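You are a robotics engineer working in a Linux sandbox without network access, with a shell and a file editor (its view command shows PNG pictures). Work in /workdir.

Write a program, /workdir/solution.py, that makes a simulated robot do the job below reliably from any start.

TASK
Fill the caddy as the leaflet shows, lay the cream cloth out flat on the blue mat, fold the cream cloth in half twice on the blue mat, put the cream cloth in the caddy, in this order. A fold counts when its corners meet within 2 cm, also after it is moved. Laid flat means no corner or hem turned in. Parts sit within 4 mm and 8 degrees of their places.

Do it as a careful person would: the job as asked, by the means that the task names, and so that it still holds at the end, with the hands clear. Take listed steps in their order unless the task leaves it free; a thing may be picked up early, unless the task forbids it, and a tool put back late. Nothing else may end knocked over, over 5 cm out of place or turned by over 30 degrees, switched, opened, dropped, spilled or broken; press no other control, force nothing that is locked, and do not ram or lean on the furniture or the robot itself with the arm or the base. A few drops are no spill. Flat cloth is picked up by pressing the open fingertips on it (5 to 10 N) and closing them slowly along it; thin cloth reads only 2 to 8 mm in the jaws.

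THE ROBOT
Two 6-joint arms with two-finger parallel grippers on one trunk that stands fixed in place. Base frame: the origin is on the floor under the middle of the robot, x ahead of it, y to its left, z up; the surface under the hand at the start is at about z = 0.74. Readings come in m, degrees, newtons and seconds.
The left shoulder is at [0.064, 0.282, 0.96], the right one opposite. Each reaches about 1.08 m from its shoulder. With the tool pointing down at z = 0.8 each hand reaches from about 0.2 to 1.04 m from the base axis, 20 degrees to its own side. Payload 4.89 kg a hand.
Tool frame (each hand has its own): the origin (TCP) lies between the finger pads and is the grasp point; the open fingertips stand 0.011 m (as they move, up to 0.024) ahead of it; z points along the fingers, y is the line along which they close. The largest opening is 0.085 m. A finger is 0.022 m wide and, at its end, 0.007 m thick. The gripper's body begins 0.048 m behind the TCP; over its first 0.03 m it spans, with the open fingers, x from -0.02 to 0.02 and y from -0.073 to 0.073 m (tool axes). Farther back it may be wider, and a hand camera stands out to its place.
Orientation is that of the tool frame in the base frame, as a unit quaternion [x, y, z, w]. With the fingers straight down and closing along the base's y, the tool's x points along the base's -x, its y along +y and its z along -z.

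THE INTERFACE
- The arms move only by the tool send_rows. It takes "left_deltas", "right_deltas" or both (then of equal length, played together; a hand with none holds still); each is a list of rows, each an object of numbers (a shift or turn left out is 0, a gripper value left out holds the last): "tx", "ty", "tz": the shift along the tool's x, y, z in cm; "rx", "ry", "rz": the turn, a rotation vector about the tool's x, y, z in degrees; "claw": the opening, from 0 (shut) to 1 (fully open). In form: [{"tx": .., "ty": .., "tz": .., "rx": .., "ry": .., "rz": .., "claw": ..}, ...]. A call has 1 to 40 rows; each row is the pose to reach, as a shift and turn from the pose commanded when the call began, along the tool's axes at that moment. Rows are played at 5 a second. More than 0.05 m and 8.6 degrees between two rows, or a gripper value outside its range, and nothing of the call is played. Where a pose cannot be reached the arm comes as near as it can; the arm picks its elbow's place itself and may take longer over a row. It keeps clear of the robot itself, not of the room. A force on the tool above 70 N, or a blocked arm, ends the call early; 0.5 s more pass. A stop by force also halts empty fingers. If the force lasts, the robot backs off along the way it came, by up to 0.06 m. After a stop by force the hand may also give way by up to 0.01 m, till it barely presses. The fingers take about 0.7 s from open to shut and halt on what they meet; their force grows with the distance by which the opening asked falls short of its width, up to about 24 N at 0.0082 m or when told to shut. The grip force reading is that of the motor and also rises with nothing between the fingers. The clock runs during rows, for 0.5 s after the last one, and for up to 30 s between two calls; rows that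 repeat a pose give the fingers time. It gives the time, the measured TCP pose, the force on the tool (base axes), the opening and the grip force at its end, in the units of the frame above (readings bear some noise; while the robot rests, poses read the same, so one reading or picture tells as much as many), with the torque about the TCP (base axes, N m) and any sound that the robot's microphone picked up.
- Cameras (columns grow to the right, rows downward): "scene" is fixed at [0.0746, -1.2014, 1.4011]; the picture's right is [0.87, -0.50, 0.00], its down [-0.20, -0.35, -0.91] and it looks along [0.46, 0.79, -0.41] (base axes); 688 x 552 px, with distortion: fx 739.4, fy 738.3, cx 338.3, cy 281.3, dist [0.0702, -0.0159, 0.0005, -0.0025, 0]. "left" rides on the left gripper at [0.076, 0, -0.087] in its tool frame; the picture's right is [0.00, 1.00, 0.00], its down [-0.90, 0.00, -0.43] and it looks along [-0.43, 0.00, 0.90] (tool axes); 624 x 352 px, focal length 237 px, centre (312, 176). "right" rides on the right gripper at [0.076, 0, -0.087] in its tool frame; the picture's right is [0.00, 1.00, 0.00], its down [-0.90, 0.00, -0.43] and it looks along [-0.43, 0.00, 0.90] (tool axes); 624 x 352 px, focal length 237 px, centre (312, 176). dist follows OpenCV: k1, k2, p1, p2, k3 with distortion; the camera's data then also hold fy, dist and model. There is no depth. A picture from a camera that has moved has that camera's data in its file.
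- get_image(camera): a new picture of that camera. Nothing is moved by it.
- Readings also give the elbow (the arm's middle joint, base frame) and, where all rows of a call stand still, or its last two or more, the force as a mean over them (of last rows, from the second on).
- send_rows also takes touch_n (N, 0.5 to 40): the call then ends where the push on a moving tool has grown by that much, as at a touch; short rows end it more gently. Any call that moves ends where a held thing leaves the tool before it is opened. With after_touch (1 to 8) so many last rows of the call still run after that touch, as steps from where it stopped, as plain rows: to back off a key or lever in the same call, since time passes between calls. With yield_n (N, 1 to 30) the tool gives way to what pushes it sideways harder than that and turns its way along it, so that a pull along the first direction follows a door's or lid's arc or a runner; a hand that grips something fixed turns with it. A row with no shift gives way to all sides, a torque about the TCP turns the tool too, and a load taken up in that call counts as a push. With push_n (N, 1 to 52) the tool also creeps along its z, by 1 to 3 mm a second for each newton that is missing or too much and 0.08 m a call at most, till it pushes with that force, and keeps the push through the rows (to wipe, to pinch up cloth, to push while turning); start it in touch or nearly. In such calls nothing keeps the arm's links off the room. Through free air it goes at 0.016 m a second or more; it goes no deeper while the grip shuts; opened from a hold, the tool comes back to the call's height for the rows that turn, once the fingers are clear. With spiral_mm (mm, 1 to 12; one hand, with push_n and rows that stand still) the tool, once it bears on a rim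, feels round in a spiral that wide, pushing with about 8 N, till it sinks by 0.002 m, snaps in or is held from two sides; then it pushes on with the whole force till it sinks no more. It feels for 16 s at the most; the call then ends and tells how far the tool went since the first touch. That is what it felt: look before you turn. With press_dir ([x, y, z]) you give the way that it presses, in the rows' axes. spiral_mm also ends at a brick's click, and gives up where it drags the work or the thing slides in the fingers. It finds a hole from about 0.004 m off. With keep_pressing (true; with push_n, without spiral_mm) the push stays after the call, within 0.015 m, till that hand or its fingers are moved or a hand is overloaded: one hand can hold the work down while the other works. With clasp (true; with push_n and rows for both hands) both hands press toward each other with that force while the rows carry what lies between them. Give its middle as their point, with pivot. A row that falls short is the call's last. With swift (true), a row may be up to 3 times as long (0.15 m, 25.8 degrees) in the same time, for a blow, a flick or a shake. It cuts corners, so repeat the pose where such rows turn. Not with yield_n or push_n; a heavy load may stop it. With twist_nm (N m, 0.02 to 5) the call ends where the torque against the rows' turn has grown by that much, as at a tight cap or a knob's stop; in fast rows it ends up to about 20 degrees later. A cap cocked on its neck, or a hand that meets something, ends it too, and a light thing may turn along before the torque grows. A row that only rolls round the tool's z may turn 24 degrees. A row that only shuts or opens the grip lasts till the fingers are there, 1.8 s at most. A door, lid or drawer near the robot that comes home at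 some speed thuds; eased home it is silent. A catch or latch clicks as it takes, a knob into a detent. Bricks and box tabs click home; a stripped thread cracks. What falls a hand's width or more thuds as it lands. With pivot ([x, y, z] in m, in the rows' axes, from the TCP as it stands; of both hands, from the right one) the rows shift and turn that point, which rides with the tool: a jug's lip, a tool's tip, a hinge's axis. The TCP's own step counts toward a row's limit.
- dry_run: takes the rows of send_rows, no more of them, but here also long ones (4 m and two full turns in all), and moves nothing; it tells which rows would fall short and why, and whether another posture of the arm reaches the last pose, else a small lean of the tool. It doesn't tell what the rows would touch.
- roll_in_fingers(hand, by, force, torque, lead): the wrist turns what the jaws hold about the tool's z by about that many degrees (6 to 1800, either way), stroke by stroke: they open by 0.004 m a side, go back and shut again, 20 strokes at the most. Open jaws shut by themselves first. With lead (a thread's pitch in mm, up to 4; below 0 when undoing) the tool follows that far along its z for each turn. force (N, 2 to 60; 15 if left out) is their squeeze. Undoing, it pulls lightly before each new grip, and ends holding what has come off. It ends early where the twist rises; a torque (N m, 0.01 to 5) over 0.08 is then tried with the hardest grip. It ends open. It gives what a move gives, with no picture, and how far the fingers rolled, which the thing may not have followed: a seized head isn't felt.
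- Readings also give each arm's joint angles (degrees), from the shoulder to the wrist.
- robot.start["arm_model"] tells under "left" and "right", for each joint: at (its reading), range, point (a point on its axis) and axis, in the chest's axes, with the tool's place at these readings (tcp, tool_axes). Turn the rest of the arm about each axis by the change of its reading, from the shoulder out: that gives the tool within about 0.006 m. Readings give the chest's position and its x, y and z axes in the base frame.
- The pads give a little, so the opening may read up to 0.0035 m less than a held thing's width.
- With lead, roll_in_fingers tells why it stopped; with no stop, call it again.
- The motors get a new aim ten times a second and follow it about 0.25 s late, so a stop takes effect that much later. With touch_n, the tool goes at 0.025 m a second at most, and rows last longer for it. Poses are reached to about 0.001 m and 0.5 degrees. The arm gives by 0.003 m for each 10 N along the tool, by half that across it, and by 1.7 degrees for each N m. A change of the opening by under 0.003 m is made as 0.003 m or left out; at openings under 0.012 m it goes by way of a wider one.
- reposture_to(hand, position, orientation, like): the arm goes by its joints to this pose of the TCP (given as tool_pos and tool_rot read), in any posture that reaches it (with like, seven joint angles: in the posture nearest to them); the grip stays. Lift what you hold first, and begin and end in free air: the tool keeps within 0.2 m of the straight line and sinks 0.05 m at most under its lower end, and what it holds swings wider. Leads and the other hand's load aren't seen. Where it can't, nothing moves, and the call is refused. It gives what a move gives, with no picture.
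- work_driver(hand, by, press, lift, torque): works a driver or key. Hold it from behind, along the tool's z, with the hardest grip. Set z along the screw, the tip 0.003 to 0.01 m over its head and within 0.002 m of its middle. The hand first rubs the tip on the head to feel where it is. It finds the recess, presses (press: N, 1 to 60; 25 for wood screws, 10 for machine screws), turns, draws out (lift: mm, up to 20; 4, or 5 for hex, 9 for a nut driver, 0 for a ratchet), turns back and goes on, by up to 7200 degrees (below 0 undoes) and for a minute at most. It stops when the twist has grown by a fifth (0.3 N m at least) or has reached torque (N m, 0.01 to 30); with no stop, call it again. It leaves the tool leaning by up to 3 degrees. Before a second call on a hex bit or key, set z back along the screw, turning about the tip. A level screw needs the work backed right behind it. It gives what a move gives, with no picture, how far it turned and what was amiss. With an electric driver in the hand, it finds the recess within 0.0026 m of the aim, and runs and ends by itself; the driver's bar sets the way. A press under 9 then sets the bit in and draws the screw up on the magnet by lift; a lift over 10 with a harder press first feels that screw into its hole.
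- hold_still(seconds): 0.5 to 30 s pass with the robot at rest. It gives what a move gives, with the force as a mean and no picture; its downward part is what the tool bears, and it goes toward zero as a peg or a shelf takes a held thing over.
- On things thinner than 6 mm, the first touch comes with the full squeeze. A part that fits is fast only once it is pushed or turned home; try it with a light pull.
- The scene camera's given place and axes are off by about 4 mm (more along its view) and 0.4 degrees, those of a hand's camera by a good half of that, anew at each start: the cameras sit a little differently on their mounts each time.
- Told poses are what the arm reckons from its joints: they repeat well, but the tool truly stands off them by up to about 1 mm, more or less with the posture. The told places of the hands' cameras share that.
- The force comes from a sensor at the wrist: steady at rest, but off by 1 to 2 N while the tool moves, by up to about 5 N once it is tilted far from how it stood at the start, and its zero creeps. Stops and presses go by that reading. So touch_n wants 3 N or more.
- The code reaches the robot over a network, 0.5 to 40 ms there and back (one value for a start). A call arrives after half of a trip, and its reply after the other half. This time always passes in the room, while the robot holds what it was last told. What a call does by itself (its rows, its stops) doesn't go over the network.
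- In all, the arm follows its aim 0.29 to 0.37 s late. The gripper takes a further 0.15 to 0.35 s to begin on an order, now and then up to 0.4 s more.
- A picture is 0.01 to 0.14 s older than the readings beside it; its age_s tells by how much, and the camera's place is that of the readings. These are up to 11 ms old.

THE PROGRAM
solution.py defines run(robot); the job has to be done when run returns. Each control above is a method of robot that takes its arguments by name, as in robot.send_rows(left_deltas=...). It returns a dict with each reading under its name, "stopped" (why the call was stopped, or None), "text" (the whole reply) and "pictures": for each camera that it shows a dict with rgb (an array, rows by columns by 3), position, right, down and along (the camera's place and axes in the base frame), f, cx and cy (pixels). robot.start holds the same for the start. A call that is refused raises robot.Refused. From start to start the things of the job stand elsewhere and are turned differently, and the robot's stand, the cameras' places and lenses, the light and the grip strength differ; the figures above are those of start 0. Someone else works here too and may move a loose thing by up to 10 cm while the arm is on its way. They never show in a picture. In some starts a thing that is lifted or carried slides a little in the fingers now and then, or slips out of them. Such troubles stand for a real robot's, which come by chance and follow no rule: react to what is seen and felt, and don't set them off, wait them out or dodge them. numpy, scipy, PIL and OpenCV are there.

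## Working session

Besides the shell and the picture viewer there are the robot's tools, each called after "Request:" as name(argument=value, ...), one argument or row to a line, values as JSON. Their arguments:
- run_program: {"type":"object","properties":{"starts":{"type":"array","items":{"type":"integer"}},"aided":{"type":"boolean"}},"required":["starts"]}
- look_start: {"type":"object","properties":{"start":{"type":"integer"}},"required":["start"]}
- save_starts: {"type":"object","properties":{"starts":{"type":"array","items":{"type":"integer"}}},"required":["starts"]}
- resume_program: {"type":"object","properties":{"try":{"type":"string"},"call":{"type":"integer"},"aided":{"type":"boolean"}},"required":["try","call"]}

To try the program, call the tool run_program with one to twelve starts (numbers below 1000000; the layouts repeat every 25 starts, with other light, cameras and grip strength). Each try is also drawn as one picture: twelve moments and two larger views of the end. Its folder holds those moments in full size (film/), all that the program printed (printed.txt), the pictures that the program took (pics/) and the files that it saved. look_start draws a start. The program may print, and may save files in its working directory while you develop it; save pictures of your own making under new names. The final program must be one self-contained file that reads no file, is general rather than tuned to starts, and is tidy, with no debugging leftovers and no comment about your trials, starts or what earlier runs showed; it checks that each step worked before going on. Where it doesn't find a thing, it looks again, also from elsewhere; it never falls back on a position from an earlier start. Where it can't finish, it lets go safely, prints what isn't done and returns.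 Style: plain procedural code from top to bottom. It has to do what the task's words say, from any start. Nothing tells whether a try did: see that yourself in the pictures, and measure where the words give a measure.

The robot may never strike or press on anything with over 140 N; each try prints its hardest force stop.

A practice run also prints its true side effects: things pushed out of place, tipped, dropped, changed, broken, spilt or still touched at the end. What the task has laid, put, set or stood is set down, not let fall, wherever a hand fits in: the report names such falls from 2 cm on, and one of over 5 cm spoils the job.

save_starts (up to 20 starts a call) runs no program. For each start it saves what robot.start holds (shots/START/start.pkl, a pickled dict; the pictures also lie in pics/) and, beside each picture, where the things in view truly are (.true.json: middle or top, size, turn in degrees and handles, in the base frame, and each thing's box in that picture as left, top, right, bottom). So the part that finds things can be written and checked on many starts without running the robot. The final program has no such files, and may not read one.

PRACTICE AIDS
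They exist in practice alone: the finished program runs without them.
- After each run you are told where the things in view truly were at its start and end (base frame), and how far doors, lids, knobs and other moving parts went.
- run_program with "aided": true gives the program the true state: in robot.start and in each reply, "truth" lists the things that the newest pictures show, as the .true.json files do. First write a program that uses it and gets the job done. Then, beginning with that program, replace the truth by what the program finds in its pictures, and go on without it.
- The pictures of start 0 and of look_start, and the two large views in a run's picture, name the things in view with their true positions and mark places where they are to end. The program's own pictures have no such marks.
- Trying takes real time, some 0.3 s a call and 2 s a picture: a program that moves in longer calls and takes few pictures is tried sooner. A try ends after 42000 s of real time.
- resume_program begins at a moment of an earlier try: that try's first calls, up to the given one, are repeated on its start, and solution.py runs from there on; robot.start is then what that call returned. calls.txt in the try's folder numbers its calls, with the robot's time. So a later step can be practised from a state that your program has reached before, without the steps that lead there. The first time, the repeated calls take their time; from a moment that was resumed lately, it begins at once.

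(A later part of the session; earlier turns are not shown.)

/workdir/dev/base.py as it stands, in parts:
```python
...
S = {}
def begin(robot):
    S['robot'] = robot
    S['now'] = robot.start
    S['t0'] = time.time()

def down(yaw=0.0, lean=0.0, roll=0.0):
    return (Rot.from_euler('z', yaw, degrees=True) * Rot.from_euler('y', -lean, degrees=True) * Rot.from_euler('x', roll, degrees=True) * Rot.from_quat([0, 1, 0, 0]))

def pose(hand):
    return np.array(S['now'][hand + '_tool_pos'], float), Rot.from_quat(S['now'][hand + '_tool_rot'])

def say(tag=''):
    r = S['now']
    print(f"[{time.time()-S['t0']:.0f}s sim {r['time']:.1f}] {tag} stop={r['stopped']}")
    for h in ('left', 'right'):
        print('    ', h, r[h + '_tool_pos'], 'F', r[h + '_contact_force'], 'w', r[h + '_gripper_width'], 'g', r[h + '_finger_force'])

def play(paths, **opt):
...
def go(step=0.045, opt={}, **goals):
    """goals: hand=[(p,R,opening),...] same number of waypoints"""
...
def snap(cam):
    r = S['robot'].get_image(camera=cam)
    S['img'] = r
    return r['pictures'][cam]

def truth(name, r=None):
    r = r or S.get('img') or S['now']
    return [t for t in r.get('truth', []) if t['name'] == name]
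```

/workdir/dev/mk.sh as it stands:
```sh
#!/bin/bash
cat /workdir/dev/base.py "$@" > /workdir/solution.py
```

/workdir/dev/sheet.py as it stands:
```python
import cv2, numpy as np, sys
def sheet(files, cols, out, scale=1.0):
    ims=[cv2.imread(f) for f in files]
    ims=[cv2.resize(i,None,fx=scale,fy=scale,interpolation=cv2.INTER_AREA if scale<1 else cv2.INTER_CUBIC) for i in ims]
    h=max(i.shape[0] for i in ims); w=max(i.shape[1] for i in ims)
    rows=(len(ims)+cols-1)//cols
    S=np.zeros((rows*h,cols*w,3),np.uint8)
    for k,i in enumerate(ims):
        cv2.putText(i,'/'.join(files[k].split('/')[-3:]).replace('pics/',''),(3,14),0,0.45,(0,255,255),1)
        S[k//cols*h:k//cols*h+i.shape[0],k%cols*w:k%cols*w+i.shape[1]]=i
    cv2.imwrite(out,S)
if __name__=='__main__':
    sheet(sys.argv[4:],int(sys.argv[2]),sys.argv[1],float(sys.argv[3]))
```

View /workdir/view/a.png

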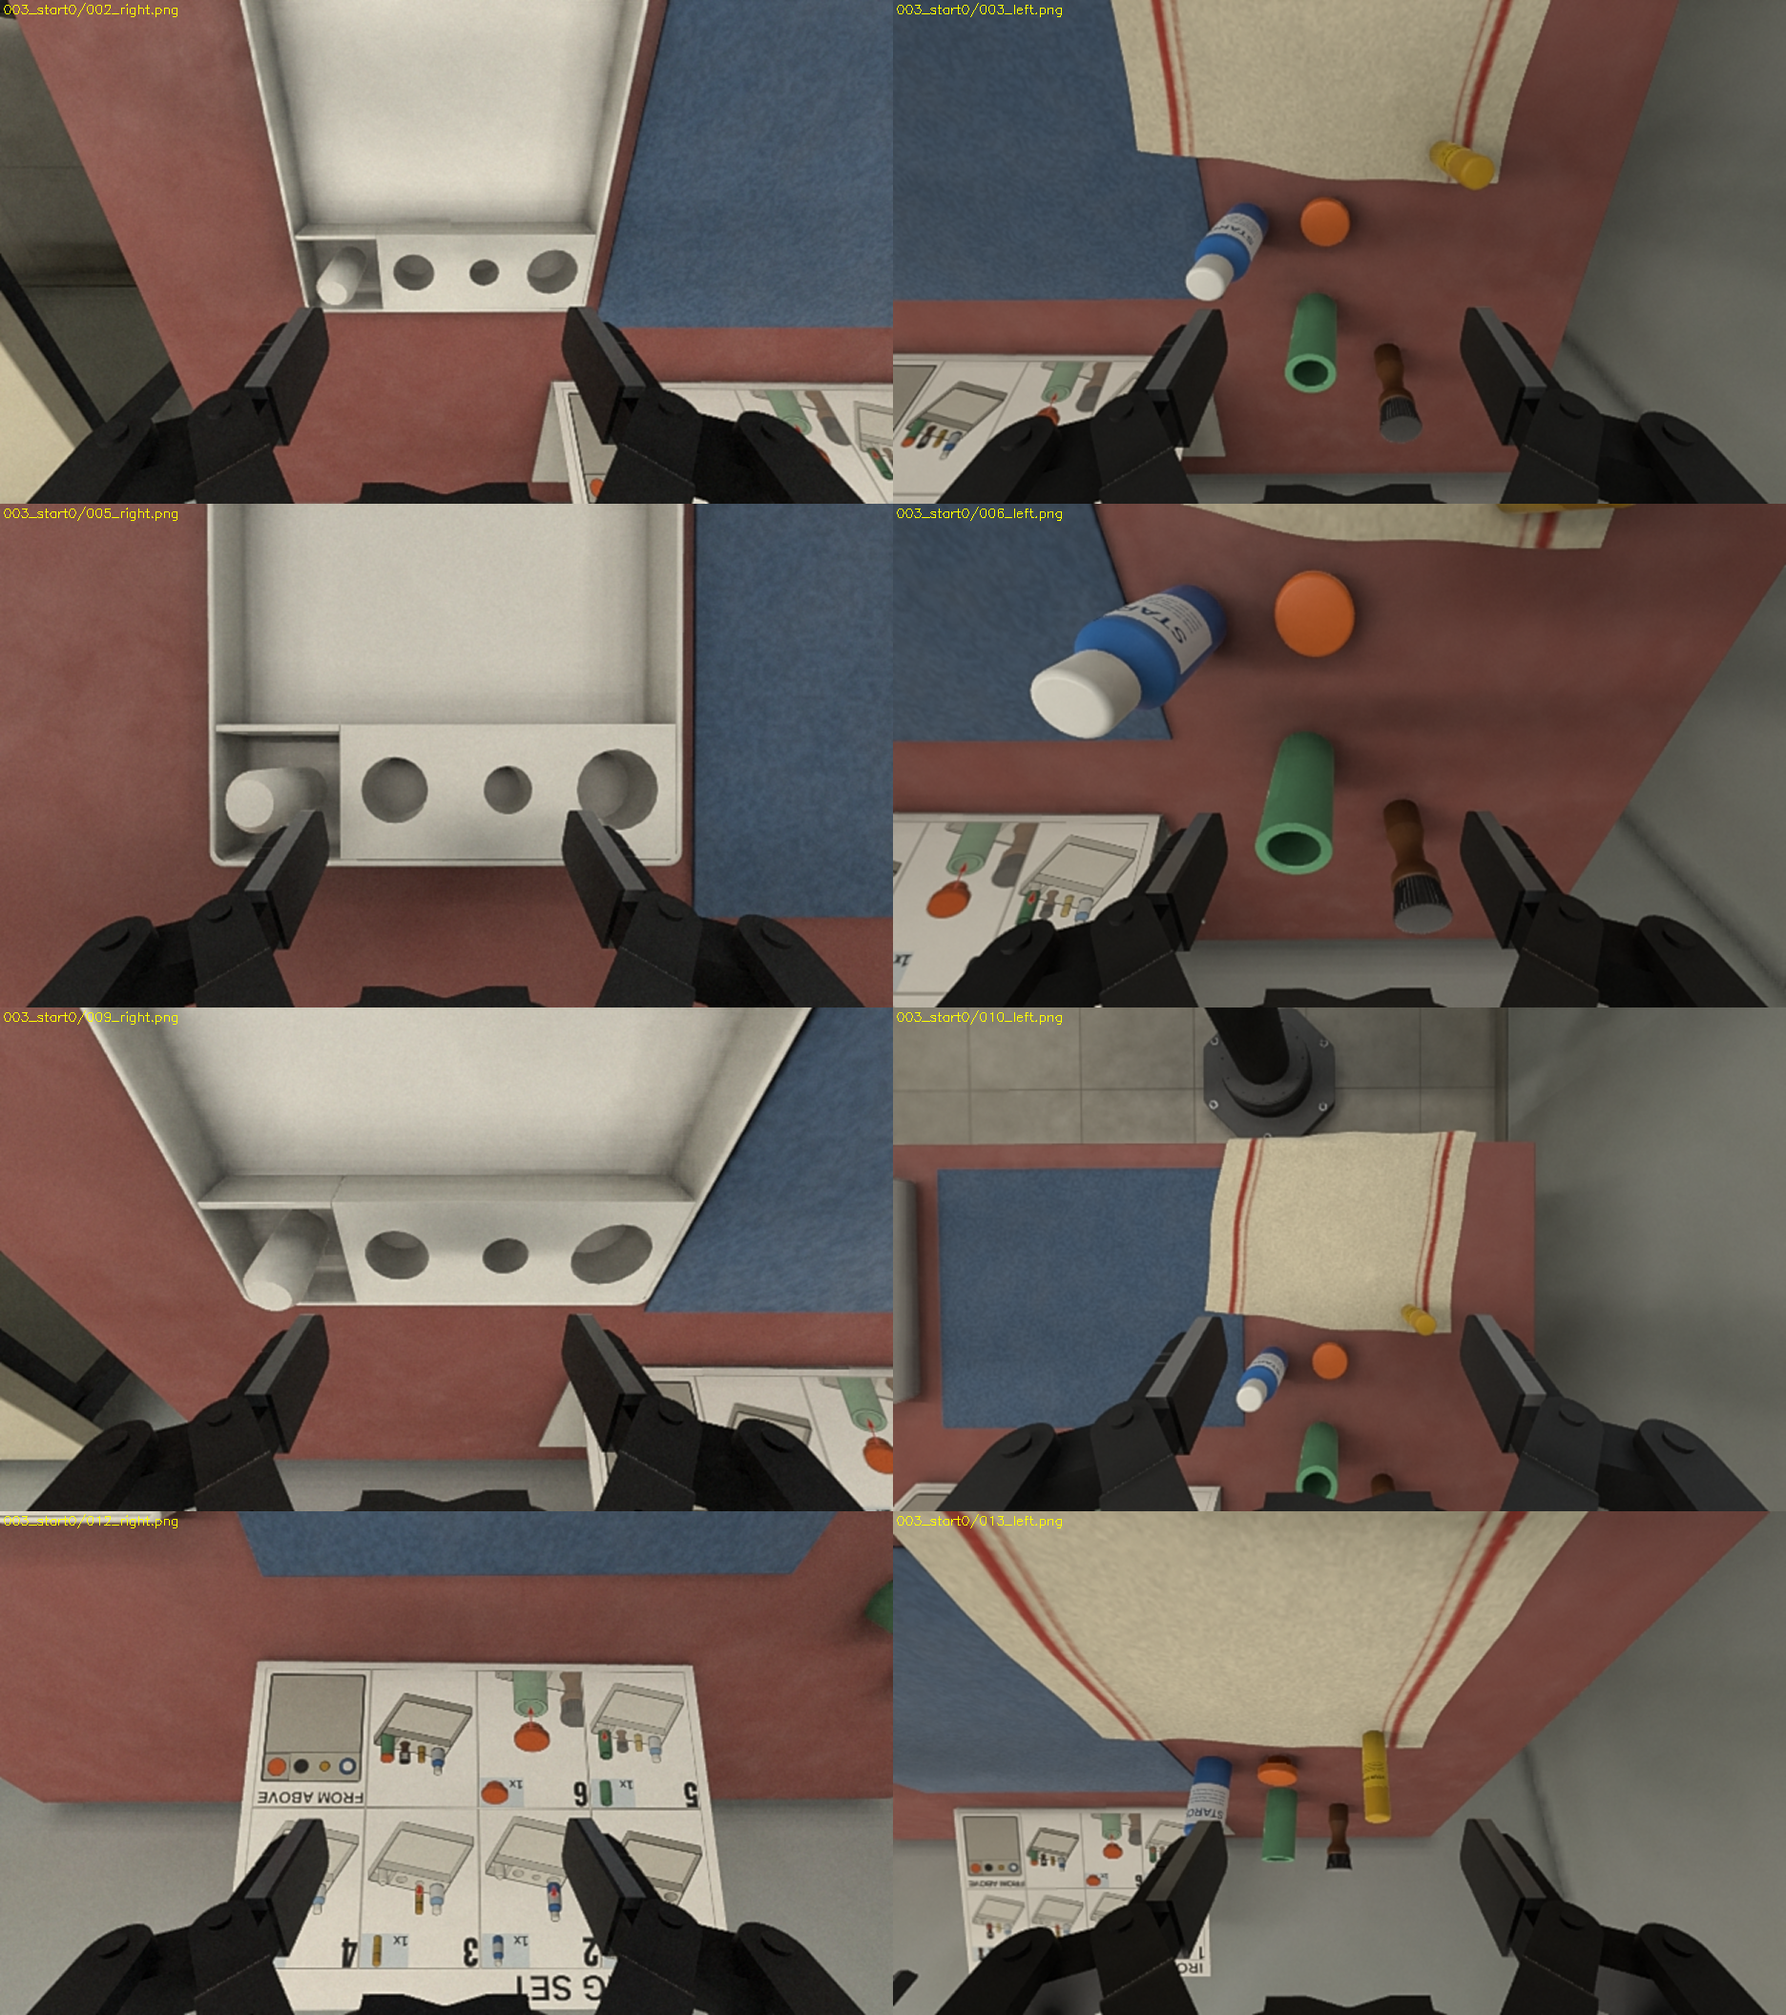

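```bash
cd /workdir; cat >> dev/base.py <<'E'

def cloth(tag=''):
    t = truth('cream cloth', S['now'])
    if t:
        print('   CLOTH', tag, t[0]['own_corners'], t[0]['lies_open'], t[0]['top_z'])
        return np.array(t[0]['own_corners'])

def pinch(spots, opening=0.04, push=7, rows=8):
    """spots: hand -> (xy, R)"""
    go(**{h: [([*p[:2], 0.80], R, opening), ([*p[:2], 0.775], R, opening)] for h, (p, R) in spots.items()})
    say('above')
    for h, (p, R) in spots.items():
        go(**{h: ([*p[:2], 0.745], R, opening)}, step=0.005, opt=dict(touch_n=4))
        say('touch')
    play({h: [(*pose(h), opening)] * 2 + [(*pose(h), opening * (1 - (i + 1) / rows)) for i in range(rows)] + [(*pose(h), 0)] * 2 for h in spots}, push_n=push)
    say('closed')
E
cat > dev/e2.py <<'E'

def run(robot):
    begin(robot)
    C = cloth()
    a = C[2][:2] + [-0.02, 0.025]
    b = C[3][:2] + [-0.02, -0.025]
    go(right=([*a, 0.90], down(0)), left=([*b, 0.90], down(0)))
    say('over')
    pinch(dict(right=(a, down(0)), left=(b, down(0))))
    snap('left'); snap('right'); snap('scene')
    go(right=([*a, 0.80], down(0)), left=([*b, 0.80], down(0)), step=0.02)
    say('lift'); cloth()
    snap('left'); snap('right'); snap('scene')
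    go(right=([0.55, a[1], 1.08], down(0)), left=([0.55, b[1], 1.08], down(0)), step=0.03)
    say('lift'); cloth()
    snap('left'); snap('right'); snap('scene')
    m = truth('blue mat', robot.start)[0]['top']
    d = (b[1] - a[1]) / 2
    def both(x, z): return dict(right=([x, m[1] - d, z], down(0)), left=([x, m[1] + d, z], down(0)))
    go(**both(m[0] - 0.15, 1.08), step=0.03)
    say('over mat'); cloth(); snap('scene')
    go(**both(m[0] - 0.1, 1.0), step=0.02)
    cloth(); snap('scene')
    go(**both(m[0] + 0.13, 0.775), step=0.02)
    say('laid'); cloth(); snap('scene'); snap('left'); snap('right')
    play({h: [(*pose(h), 0.03)] * 3 for h in ('left', 'right')})
    go(**both(m[0] + 0.13, 0.85), step=0.02)
    go(**both(m[0] - 0.0, 1.0))
    say('end'); cloth(); snap('scene'); snap('left'); snap('right')
E
dev/mk.sh dev/e2.py
```

```text
(no output)
```

Request:
run_program(
  starts=[10],
  aided=true,
)

```text
start 10: the program ran to its end; ended at 37 s after 30 calls; force stops 0; side effects: none; picture: runs/004_start10/film.png
truly, at the start (base frame, m): blue starch bottle middle [0.935, 0.313, 0.803], turned -83.0 degrees; yellow stain stick middle [0.968, 0.056, 0.786], turned -118.0 degrees; round clothes brush middle [0.963, 0.16, 0.793], turned -173.0 degrees; green lint roll middle [0.853, 0.287, 0.79], turned 57.0 degrees; orange stopper middle [0.831, 0.209, 0.752], turned -70.0 degrees; cream cloth middle [0.591, 0.257, 0.741], its own corners [[0.437, 0.417, 0.719], [0.464, 0.079, 0.741], [0.745, 0.101, 0.746], [0.709, 0.44, 0.741]], 100% lying open; blue mat top [0.675, -0.105, 0.744], turned -90.0 degrees; caddy top [0.623, -0.475, 0.744], turned -90.0 degrees; caddy middle [0.66, -0.475, 0.772], turned -90.0 degrees
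truly, at the end (base frame, m): blue starch bottle middle [0.935, 0.313, 0.803], turned -83.0 degrees; yellow stain stick middle [0.968, 0.056, 0.786], turned -118.0 degrees; round clothes brush middle [0.963, 0.16, 0.793], turned -173.0 degrees; green lint roll middle [0.853, 0.287, 0.79], turned 57.0 degrees; orange stopper middle [0.831, 0.209, 0.752], turned -70.0 degrees; cream cloth middle [0.636, 0.028, 0.756], its own corners [[0.642, 0.052, 0.745], [0.474, 0.033, 0.741], [0.589, 0.068, 0.747], [0.824, 0.047, 0.745]], 38% lying open; blue mat top [0.675, -0.105, 0.744], turned -90.0 degrees; caddy top [0.623, -0.475, 0.744], turned -90.0 degrees; caddy middle [0.66, -0.475, 0.772], turned -90.0 degrees; leaflet middle [1.0, -0.237, 0.873], turned -109.0 degrees
sim 5.1] above stop=None
     left [0.6896, 0.415, 0.7753] F [-0.1, -0.3, 0.7] w 0.0404 g 0.2
     right [0.7251, 0.1259, 0.7744] F [0.0, -0.1, 0.4] w 0.0396 g 0.1
[6s sim 6.4] touch stop=stopped in row 4 (right hand): the force on the tool changed by as much as was asked; the commanded pose now lies on the row's line, as far along as the tool got
     left [0.6895, 0.4151, 0.7754] F [0.3, 0.0, 0.5] w 0.0404 g 0.0
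     right [0.7251, 0.126, 0.7681] F [0.0, -1.2, 1.2] w 0.04 g 0.3
[10s sim 7.9] touch stop=stopped in row 5 (left hand): the force on the tool changed by as much as was asked; the commanded pose now lies on the row's line, as far along as the tool got
     left [0.6895, 0.415, 0.7635] F [-0.7, -0.5, 1.3] w 0.0404 g 0.3
     right [0.7252, 0.126, 0.7682] F [-0.1, -0.8, 0.5] w 0.0396 g 0.4
[42s sim 17.4] closed stop=None
     left [0.6896, 0.4148, 0.7654] F [-0.5, -0.7, 6.6] w 0.0072 g 12.1
     right [0.7255, 0.1263, 0.7653] F [-0.6, -0.9, 8.0] w 0.0 g 25.8
[52s sim 19.3] lift stop=None
     left [0.6885, 0.4149, 0.7967] F [0.3, -0.3, 0.4] w 0.002 g 31.9
     right [0.7246, 0.1256, 0.796] F [0.0, -0.4, 0.0] w 0.0 g 25.5
   CLOTH  [[0.444, 0.443, 0.739], [0.474, 0.102, 0.744], [0.754, 0.129, 0.741], [0.702, 0.421, 0.761]] 0.96 0.787
[67s sim 22.6] lift stop=None
     left [0.5488, 0.4148, 1.079] F [0.4, -0.3, 0.6] w 0.002 g 31.9
     right [0.5506, 0.1273, 1.0803] F [0.2, -0.6, 0.3] w 0.0 g 25.8
   CLOTH  [[0.588, 0.436, 0.848], [0.51, 0.291, 0.741], [0.571, 0.448, 0.757], [0.563, 0.42, 1.044]] 0.2 1.069
[82s sim 26.0] over mat stop=None
     left [0.526, 0.0396, 1.0803] F [-0.2, -0.1, -0.5] w 0.002 g 31.9
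     right [0.5251, -0.2495, 1.0816] F [0.1, -0.8, 0.0] w 0.0 g 25.9
   CLOTH  [[0.558, 0.056, 0.847], [0.479, 0.077, 0.741], [0.567, 0.044, 0.759], [0.54, 0.045, 1.045]] 0.12 1.07
   CLOTH  [[0.619, 0.056, 0.768], [0.479, 0.074, 0.741], [0.564, 0.068, 0.747], [0.59, 0.045, 0.964]] 0.18 0.99
[107s sim 31.9] laid stop=None
     left [0.8053, 0.0398, 0.776] F [-0.9, 0.3, -0.3] w 0.002 g 32.2
     right [0.8051, -0.2489, 0.7759] F [0.3, -0.5, 0.7] w 0.0 g 25.9
   CLOTH  [[0.643, 0.052, 0.745], [0.474, 0.033, 0.741], [0.588, 0.069, 0.747], [0.818, 0.049, 0.745]] 0.35 0.792
[118s sim 37.1] end stop=None
     left [0.6751, 0.0398, 0.9996] F [-0.8, -0.9, 0.3] w 0.03 g 0.0
     right [0.6743, -0.2493, 0.9989] F [0.3, -0.4, 0.1] w 0.03 g 0.0
   CLOTH  [[0.642, 0.052, 0.745], [0.474, 0.033, 0.741], [0.589, 0.068, 0.747], [0.824, 0.047, 0.745]] 0.38 0.786
```

```bash
cd /workdir; R=runs/004_start10; cat $R/calls.txt | tr '\n' ';'; cut -c1-250 $R/printed.txt | head -12; python3 dev/sheet.py view/a.png 3 1 $(ls $R/pics/*.png | tail -n +4 | head -9)
```

```text
1 2.9 s send_rows;2 5.1 s send_rows;3 6.4 s send_rows;4 7.9 s send_rows;5 17.4 s send_rows;6 17.5 s get_image;7 17.5 s get_image;8 17.6 s get_image;9 19.3 s send_rows;10 19.4 s get_image;11 19.4 s get_image;12 19.5 s get_image;13 22.6 s send_rows;14 22.6 s get_image;15 22.6 s get_image;16 22.7 s get_image;17 26.0 s send_rows;18 26.1 s get_image;19 27.8 s send_rows;20 27.8 s get_image;21 31.9 s send_rows;22 31.9 s get_image;23 32.0 s get_image;24 32.0 s get_image;25 33.9 s send_rows;26 35.4 s send_rows;27 37.1 s send_rows;28 37.2 s get_image;29 37.2 s get_image;30 37.3 s get_image;   CLOTH  [[0.437, 0.417, 0.719], [0.464, 0.079, 0.741], [0.745, 0.101, 0.746], [0.709, 0.44, 0.741]] 1.0 0.746
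[2s sim 2.9] over stop=None
     left [0.689, 0.4141, 0.8998] F [-0.2, -0.1, 0.0] w 0.0852 g 0.0
     right [0.7255, 0.1264, 0.9009] F [-0.2, -0.3, 0.1] w 0.0852 g 0.0
[3s sim 5.1] above stop=None
     left [0.6896, 0.415, 0.7753] F [-0.1, -0.3, 0.7] w 0.0404 g 0.2
     right [0.7251, 0.1259, 0.7744] F [0.0, -0.1, 0.4] w 0.0396 g 0.1
[6s sim 6.4] touch stop=stopped in row 4 (right hand): the force on the tool changed by as much as was asked; the commanded pose now lies on the row's line, as far along as the tool got
     left [0.6895, 0.4151, 0.7754] F [0.3, 0.0, 0.5] w 0.0404 g 0.0
     right [0.7251, 0.126, 0.7681] F [0.0, -1.2, 1.2] w 0.04 g 0.3
[10s sim 7.9] touch stop=stopped in row 5 (left hand): the force on the tool changed by as much as was asked; the commanded pose now lies on the row's line, as far along as the tool got
     left [0.6895, 0.415, 0.7635] F [-0.7, -0.5, 1.3] w 0.0404 g 0.3
```

View /workdir/view/a.png

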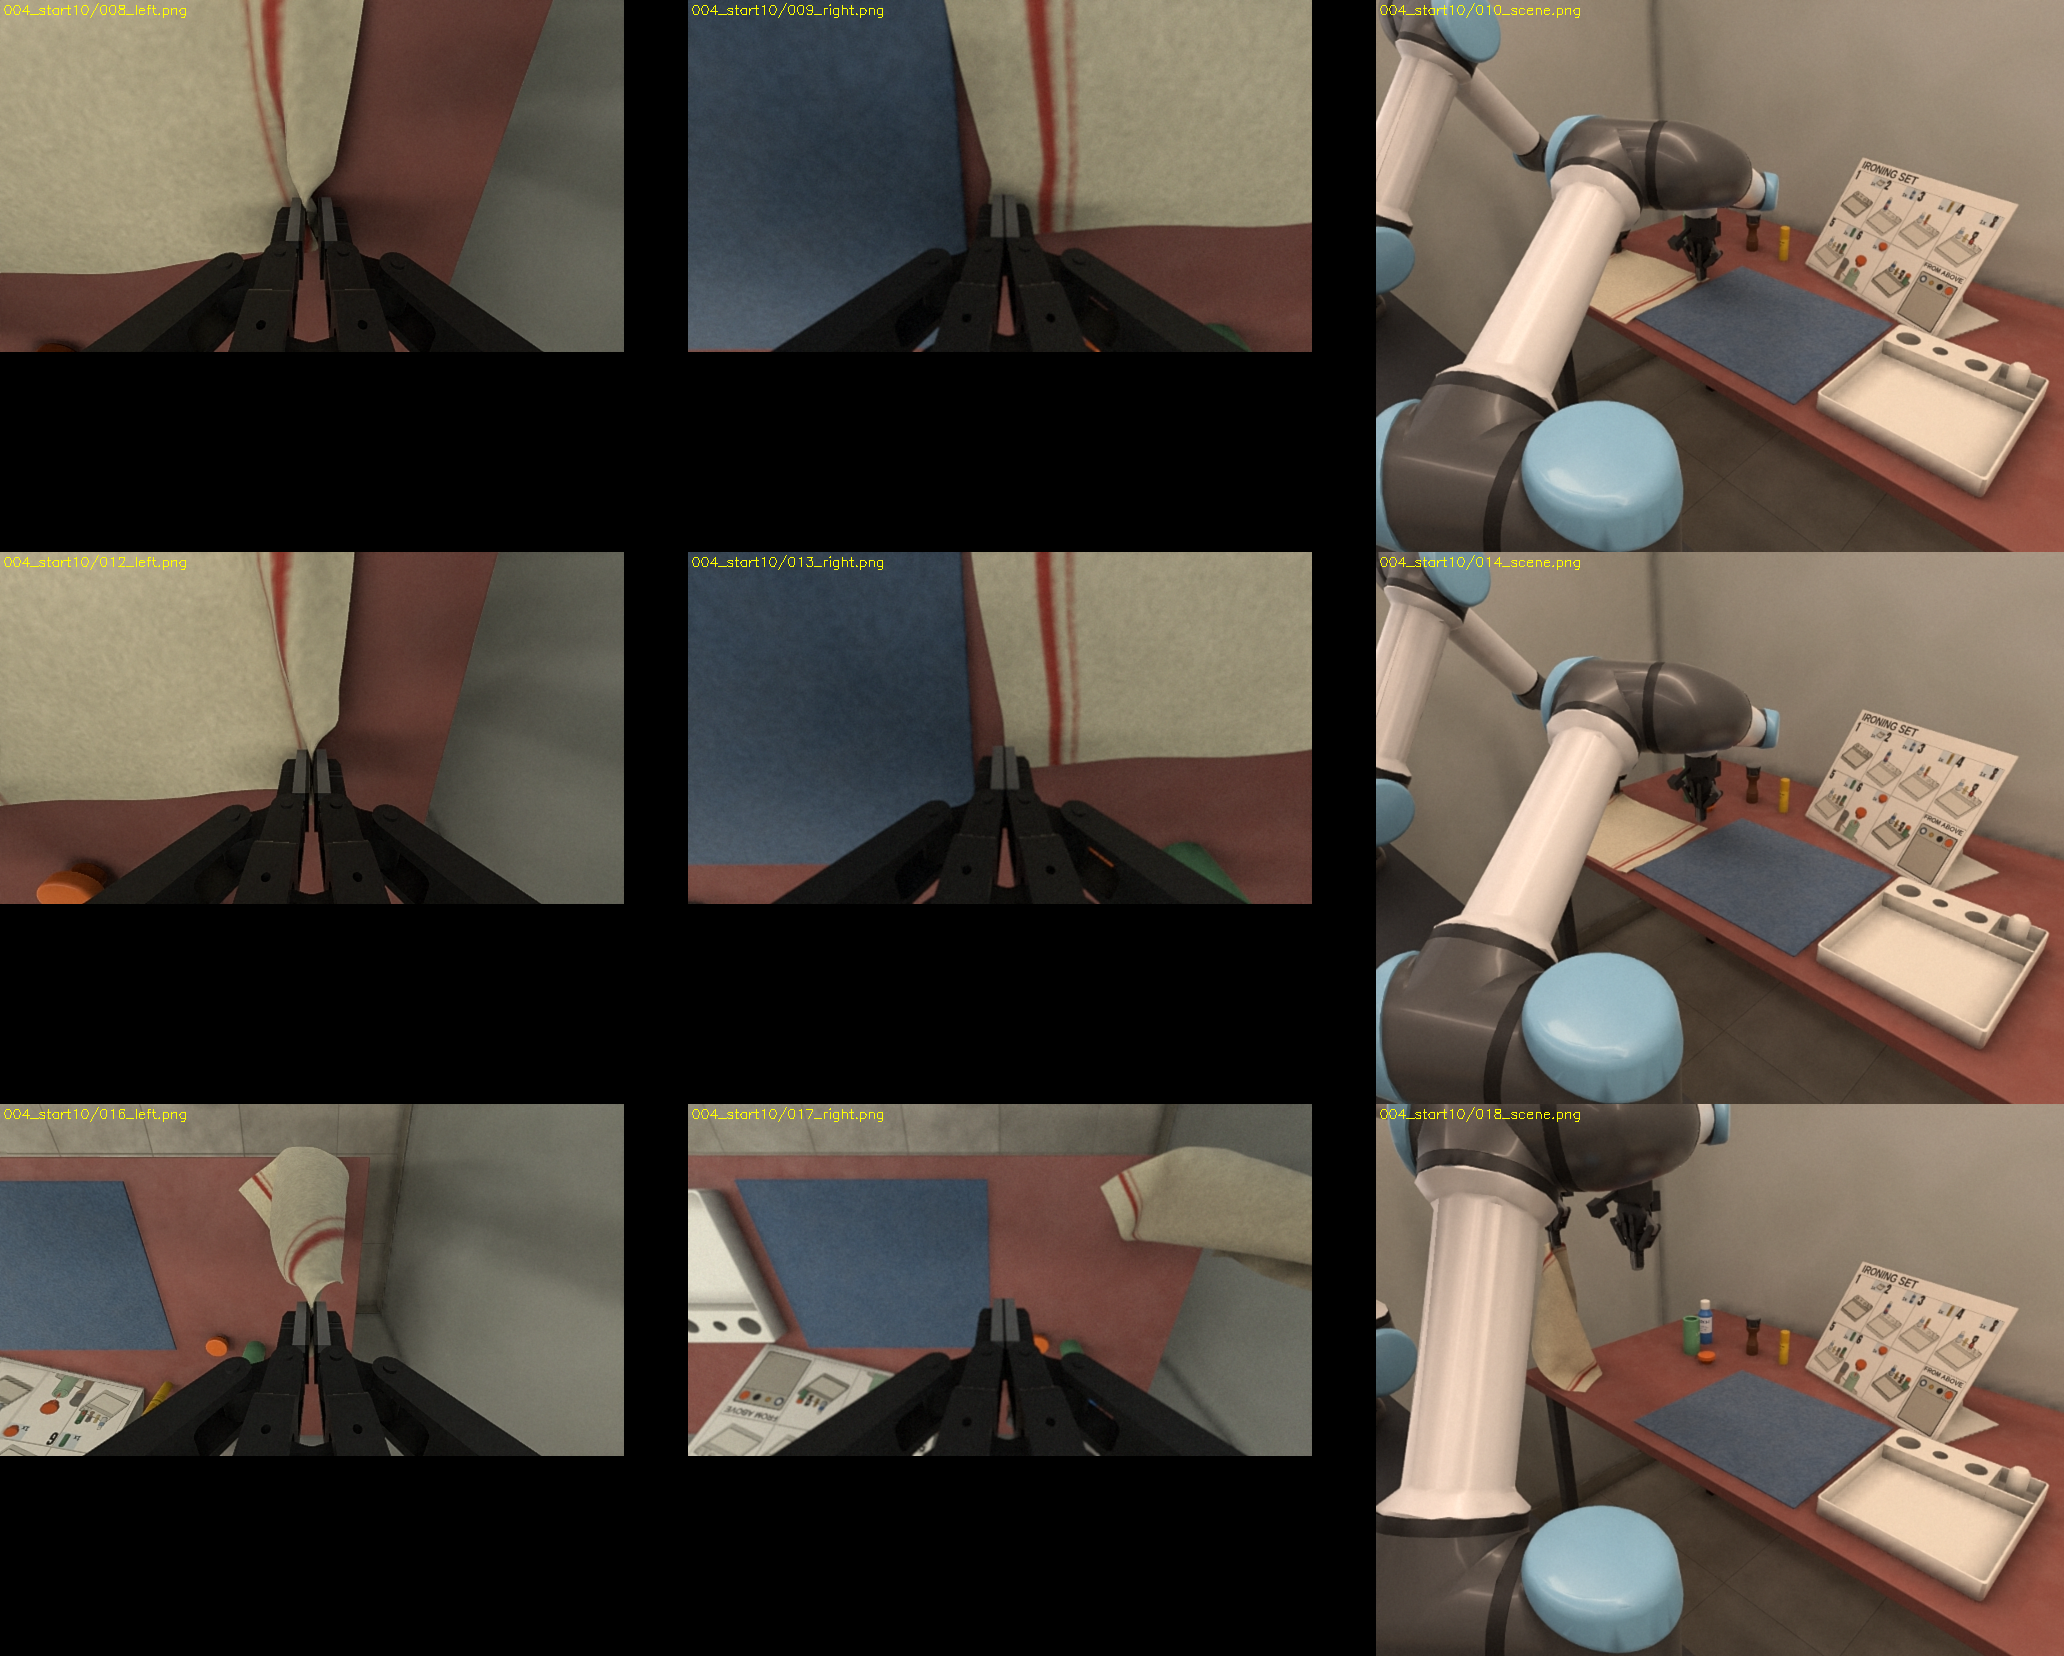

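```bash
cd /workdir; R=runs/004_start10
python3 dev/sheet.py view/a.png 3 0.9 $(ls $R/pics/*.png | tail -n 8)
```

```text
(no output)
```

View /workdir/view/a.png

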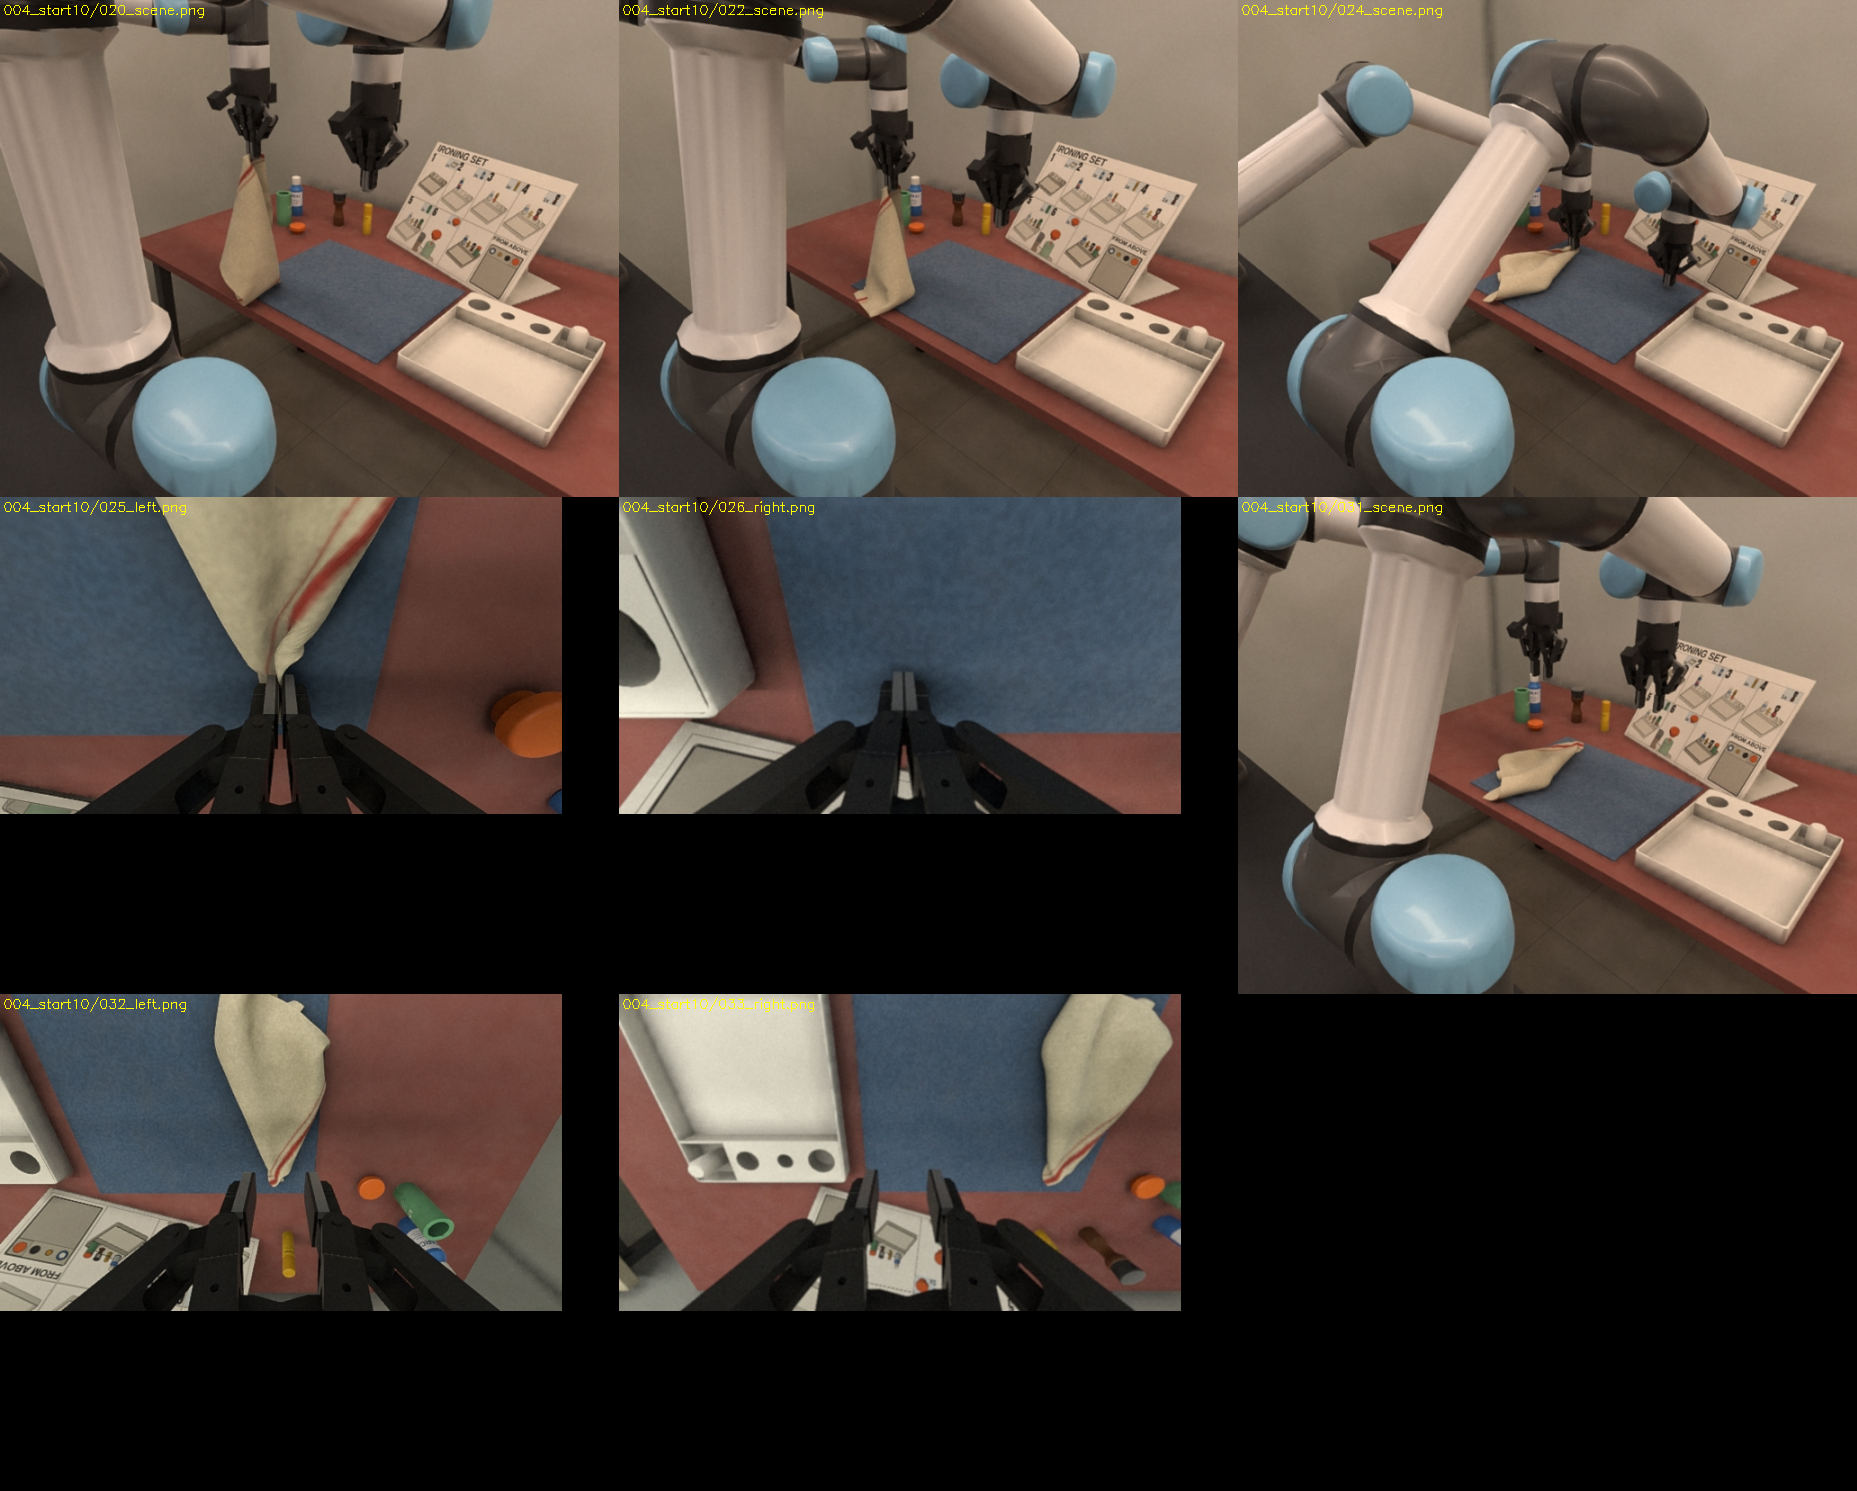

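```bash
cd /workdir; cat > dev/e3.py <<'E'

def run(robot):
    begin(robot)
    C = cloth()
    e = C[3][:2] - C[2][:2]; e /= np.linalg.norm(e); n = np.array([e[1], -e[0]])
    yaw = np.degrees(np.arctan2(n[1], n[0]))
    a = C[2][:2] - 0.025 * n + 0.02 * e
    b = C[3][:2] - 0.025 * n - 0.02 * e
    Ra, Rb = down(yaw + 90), down(yaw - 90)
    go(right=([*a, 0.90], Ra), left=([*b, 0.90], Rb))
    say('over')
    pinch(dict(right=(a, Ra), left=(b, Rb)), opening=0.03, rows=4)
    snap('left'); snap('right')
    go(right=([*a, 0.80], Ra), left=([*b, 0.80], Rb), step=0.02)
    say('lift'); cloth()
    snap('left'); snap('right'); snap('scene')
    m = truth('blue mat', robot.start)[0]['top']
    d = np.linalg.norm(a - b) / 2
    def both(x, y, z): return dict(right=([x, y - d, z], down(90)), left=([x, y + d, z], down(-90)))
    go(**both(0.52, (a[1] + b[1]) / 2, 1.08), step=0.03)
    say('lift'); cloth()
    snap('left'); snap('right'); snap('scene')
    go(**both(m[0] - 0.15, m[1], 1.08), step=0.03)
    say('over mat'); cloth(); snap('scene')
    go(**both(m[0] - 0.1, m[1], 1.0), step=0.02)
    cloth(); snap('scene')
    go(**both(m[0] + 0.135, m[1], 0.775), step=0.02)
    say('laid'); cloth(); snap('scene'); snap('left'); snap('right')
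    play({h: [(*pose(h), 0.03)] * 3 for h in ('left', 'right')})
    go(**both(m[0] + 0.135, m[1], 0.85), step=0.02)
    go(right=([m[0]+0.05, m[1] - 0.12, 1.05], down(0, -15), 0.085), left=([m[0]+0.05, m[1] + 0.2, 1.05], down(0, -15), 0.085))
    say('end'); cloth(); snap('scene'); snap('left'); snap('right')
E
dev/mk.sh dev/e3.py
```

```text
(no output)
```

Request:
run_program(
  starts=[10],
  aided=true,
)

```text
start 10: the program ran to its end; ended at 32 s after 29 calls; force stops 0; side effects: none; picture: runs/005_start10/film.png
truly, at the start (base frame, m): blue starch bottle middle [0.935, 0.313, 0.803], turned -83.0 degrees; yellow stain stick middle [0.968, 0.056, 0.786], turned -118.0 degrees; round clothes brush middle [0.963, 0.16, 0.793], turned -173.0 degrees; green lint roll middle [0.853, 0.287, 0.79], turned 57.0 degrees; orange stopper middle [0.831, 0.209, 0.752], turned -70.0 degrees; cream cloth middle [0.591, 0.257, 0.741], its own corners [[0.437, 0.417, 0.719], [0.464, 0.079, 0.741], [0.745, 0.101, 0.746], [0.709, 0.44, 0.741]], 100% lying open; blue mat top [0.675, -0.105, 0.744], turned -90.0 degrees; caddy top [0.623, -0.475, 0.744], turned -90.0 degrees; caddy middle [0.66, -0.475, 0.772], turned -90.0 degrees
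truly, at the end (base frame, m): blue starch bottle middle [0.935, 0.313, 0.803], turned -83.0 degrees; yellow stain stick middle [0.968, 0.056, 0.786], turned -118.0 degrees; round clothes brush middle [0.963, 0.16, 0.793], turned -173.0 degrees; green lint roll middle [0.853, 0.287, 0.79], turned 57.0 degrees; orange stopper middle [0.831, 0.209, 0.752], turned -70.0 degrees; cream cloth middle [0.718, -0.107, 0.746], its own corners [[0.576, 0.069, 0.745], [0.582, -0.272, 0.745], [0.831, -0.272, 0.746], [0.804, 0.057, 0.745]], 90% lying open; blue mat top [0.675, -0.105, 0.744], turned -90.0 degrees; caddy top [0.623, -0.475, 0.744], turned -90.0 degrees; leaflet middle [1.0, -0.237, 0.873], turned -109.0 degrees; caddy middle [0.66, -0.475, 0.772], turned -90.0 degrees
e stop=None
     left [0.6862, 0.4183, 0.7748] F [-1.2, -0.3, 0.4] w 0.03 g 0.1
     right [0.7177, 0.1179, 0.775] F [0.0, -0.7, 0.4] w 0.0296 g 0.1
[6s sim 6.9] touch stop=stopped in row 4 (right hand): the force on the tool changed by as much as was asked; the commanded pose now lies on the row's line, as far along as the tool got
     left [0.6862, 0.4183, 0.7749] F [-1.0, -0.1, 0.7] w 0.03 g 0.0
     right [0.7181, 0.1187, 0.7675] F [0.0, 0.6, 0.3] w 0.0296 g 0.1
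[9s sim 8.3] touch stop=stopped in row 4 (left hand): the force on the tool changed by as much as was asked; the commanded pose now lies on the row's line, as far along as the tool got
     left [0.686, 0.4183, 0.7648] F [-0.4, 0.0, 1.6] w 0.03 g 0.3
     right [0.7183, 0.1186, 0.768] F [-0.4, 0.2, 0.9] w 0.0296 g 0.4
[22s sim 11.6] closed stop=None
     left [0.6868, 0.4179, 0.7654] F [1.1, -0.1, 8.3] w 0.002 g 32.3
     right [0.718, 0.1193, 0.7658] F [1.0, 1.4, 6.0] w 0.002 g 31.8
[28s sim 12.8] lift stop=None
     left [0.6856, 0.4173, 0.7967] F [-0.3, -0.7, -0.3] w 0.002 g 31.9
     right [0.7186, 0.1184, 0.7966] F [0.2, 0.0, 0.1] w 0.002 g 32.1
   CLOTH  [[0.455, 0.419, 0.741], [0.488, 0.08, 0.745], [0.735, 0.101, 0.778], [0.69, 0.433, 0.759]] 0.87 0.787
[43s sim 16.1] lift stop=None
     left [0.5199, 0.4175, 1.0802] F [-0.8, -1.0, -0.1] w 0.002 g 31.3
     right [0.5194, 0.1167, 1.0801] F [0.5, 1.0, 0.1] w 0.002 g 32.1
   CLOTH  [[0.503, 0.442, 0.817], [0.509, 0.1, 0.82], [0.534, 0.098, 1.062], [0.526, 0.433, 1.043]] 0.12 1.071
[59s sim 19.5] over mat stop=None
     left [0.5253, 0.0447, 1.0787] F [-0.4, -0.8, 0.8] w 0.002 g 32.4
     right [0.5245, -0.2552, 1.0793] F [-0.1, -0.2, 0.0] w 0.002 g 32.2
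   CLOTH  [[0.532, 0.068, 0.814], [0.533, -0.273, 0.82], [0.539, -0.275, 1.061], [0.532, 0.06, 1.042]] 0.09 1.07
   CLOTH  [[0.579, 0.069, 0.745], [0.592, -0.271, 0.744], [0.589, -0.275, 0.982], [0.581, 0.061, 0.963]] 0.11 0.991
[86s sim 25.4] laid stop=None
     left [0.8097, 0.0477, 0.7736] F [-1.4, -3.3, 0.8] w 0.002 g 31.8
     right [0.8108, -0.2547, 0.7744] F [-0.7, 2.5, 0.7] w 0.002 g 31.2
   CLOTH  [[0.577, 0.069, 0.745], [0.582, -0.272, 0.745], [0.824, -0.274, 0.753], [0.798, 0.06, 0.745]] 0.86 0.766
[99s sim 32.0] end stop=None
     left [0.7244, 0.0958, 1.0496] F [-0.3, 0.3, -0.4] w 0.0852 g 0.1
     right [0.7246, -0.2247, 1.0497] F [0.7, -0.6, 0.7] w 0.0852 g 0.2
   CLOTH  [[0.576, 0.069, 0.745], [0.582, -0.272, 0.745], [0.831, -0.272, 0.746], [0.804, 0.057, 0.745]] 0.9 0.767
```

```bash
cd /workdir; R=runs/005_start10; cat $R/calls.txt | tr '\n' ';';  python3 dev/sheet.py view/a.png 3 1 $(ls $R/pics/*.png | tail -n +4 | grep -v scene) ; python3 dev/sheet.py view/b.png 3 0.9 $(ls $R/pics/*.png | tail -n +4 | grep scene)
```

```text
1 3.4 s send_rows;2 5.6 s send_rows;3 6.9 s send_rows;4 8.3 s send_rows;5 11.6 s send_rows;6 11.7 s get_image;7 11.7 s get_image;8 12.8 s send_rows;9 12.9 s get_image;10 12.9 s get_image;11 12.9 s get_image;12 16.1 s send_rows;13 16.1 s get_image;14 16.1 s get_image;15 16.2 s get_image;16 19.5 s send_rows;17 19.5 s get_image;18 21.3 s send_rows;19 21.3 s get_image;20 25.4 s send_rows;21 25.4 s get_image;22 25.5 s get_image;23 25.6 s get_image;24 27.4 s send_rows;25 28.9 s send_rows;26 32.0 s send_rows;27 32.1 s get_image;28 32.1 s get_image;29 32.2 s get_image;
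```

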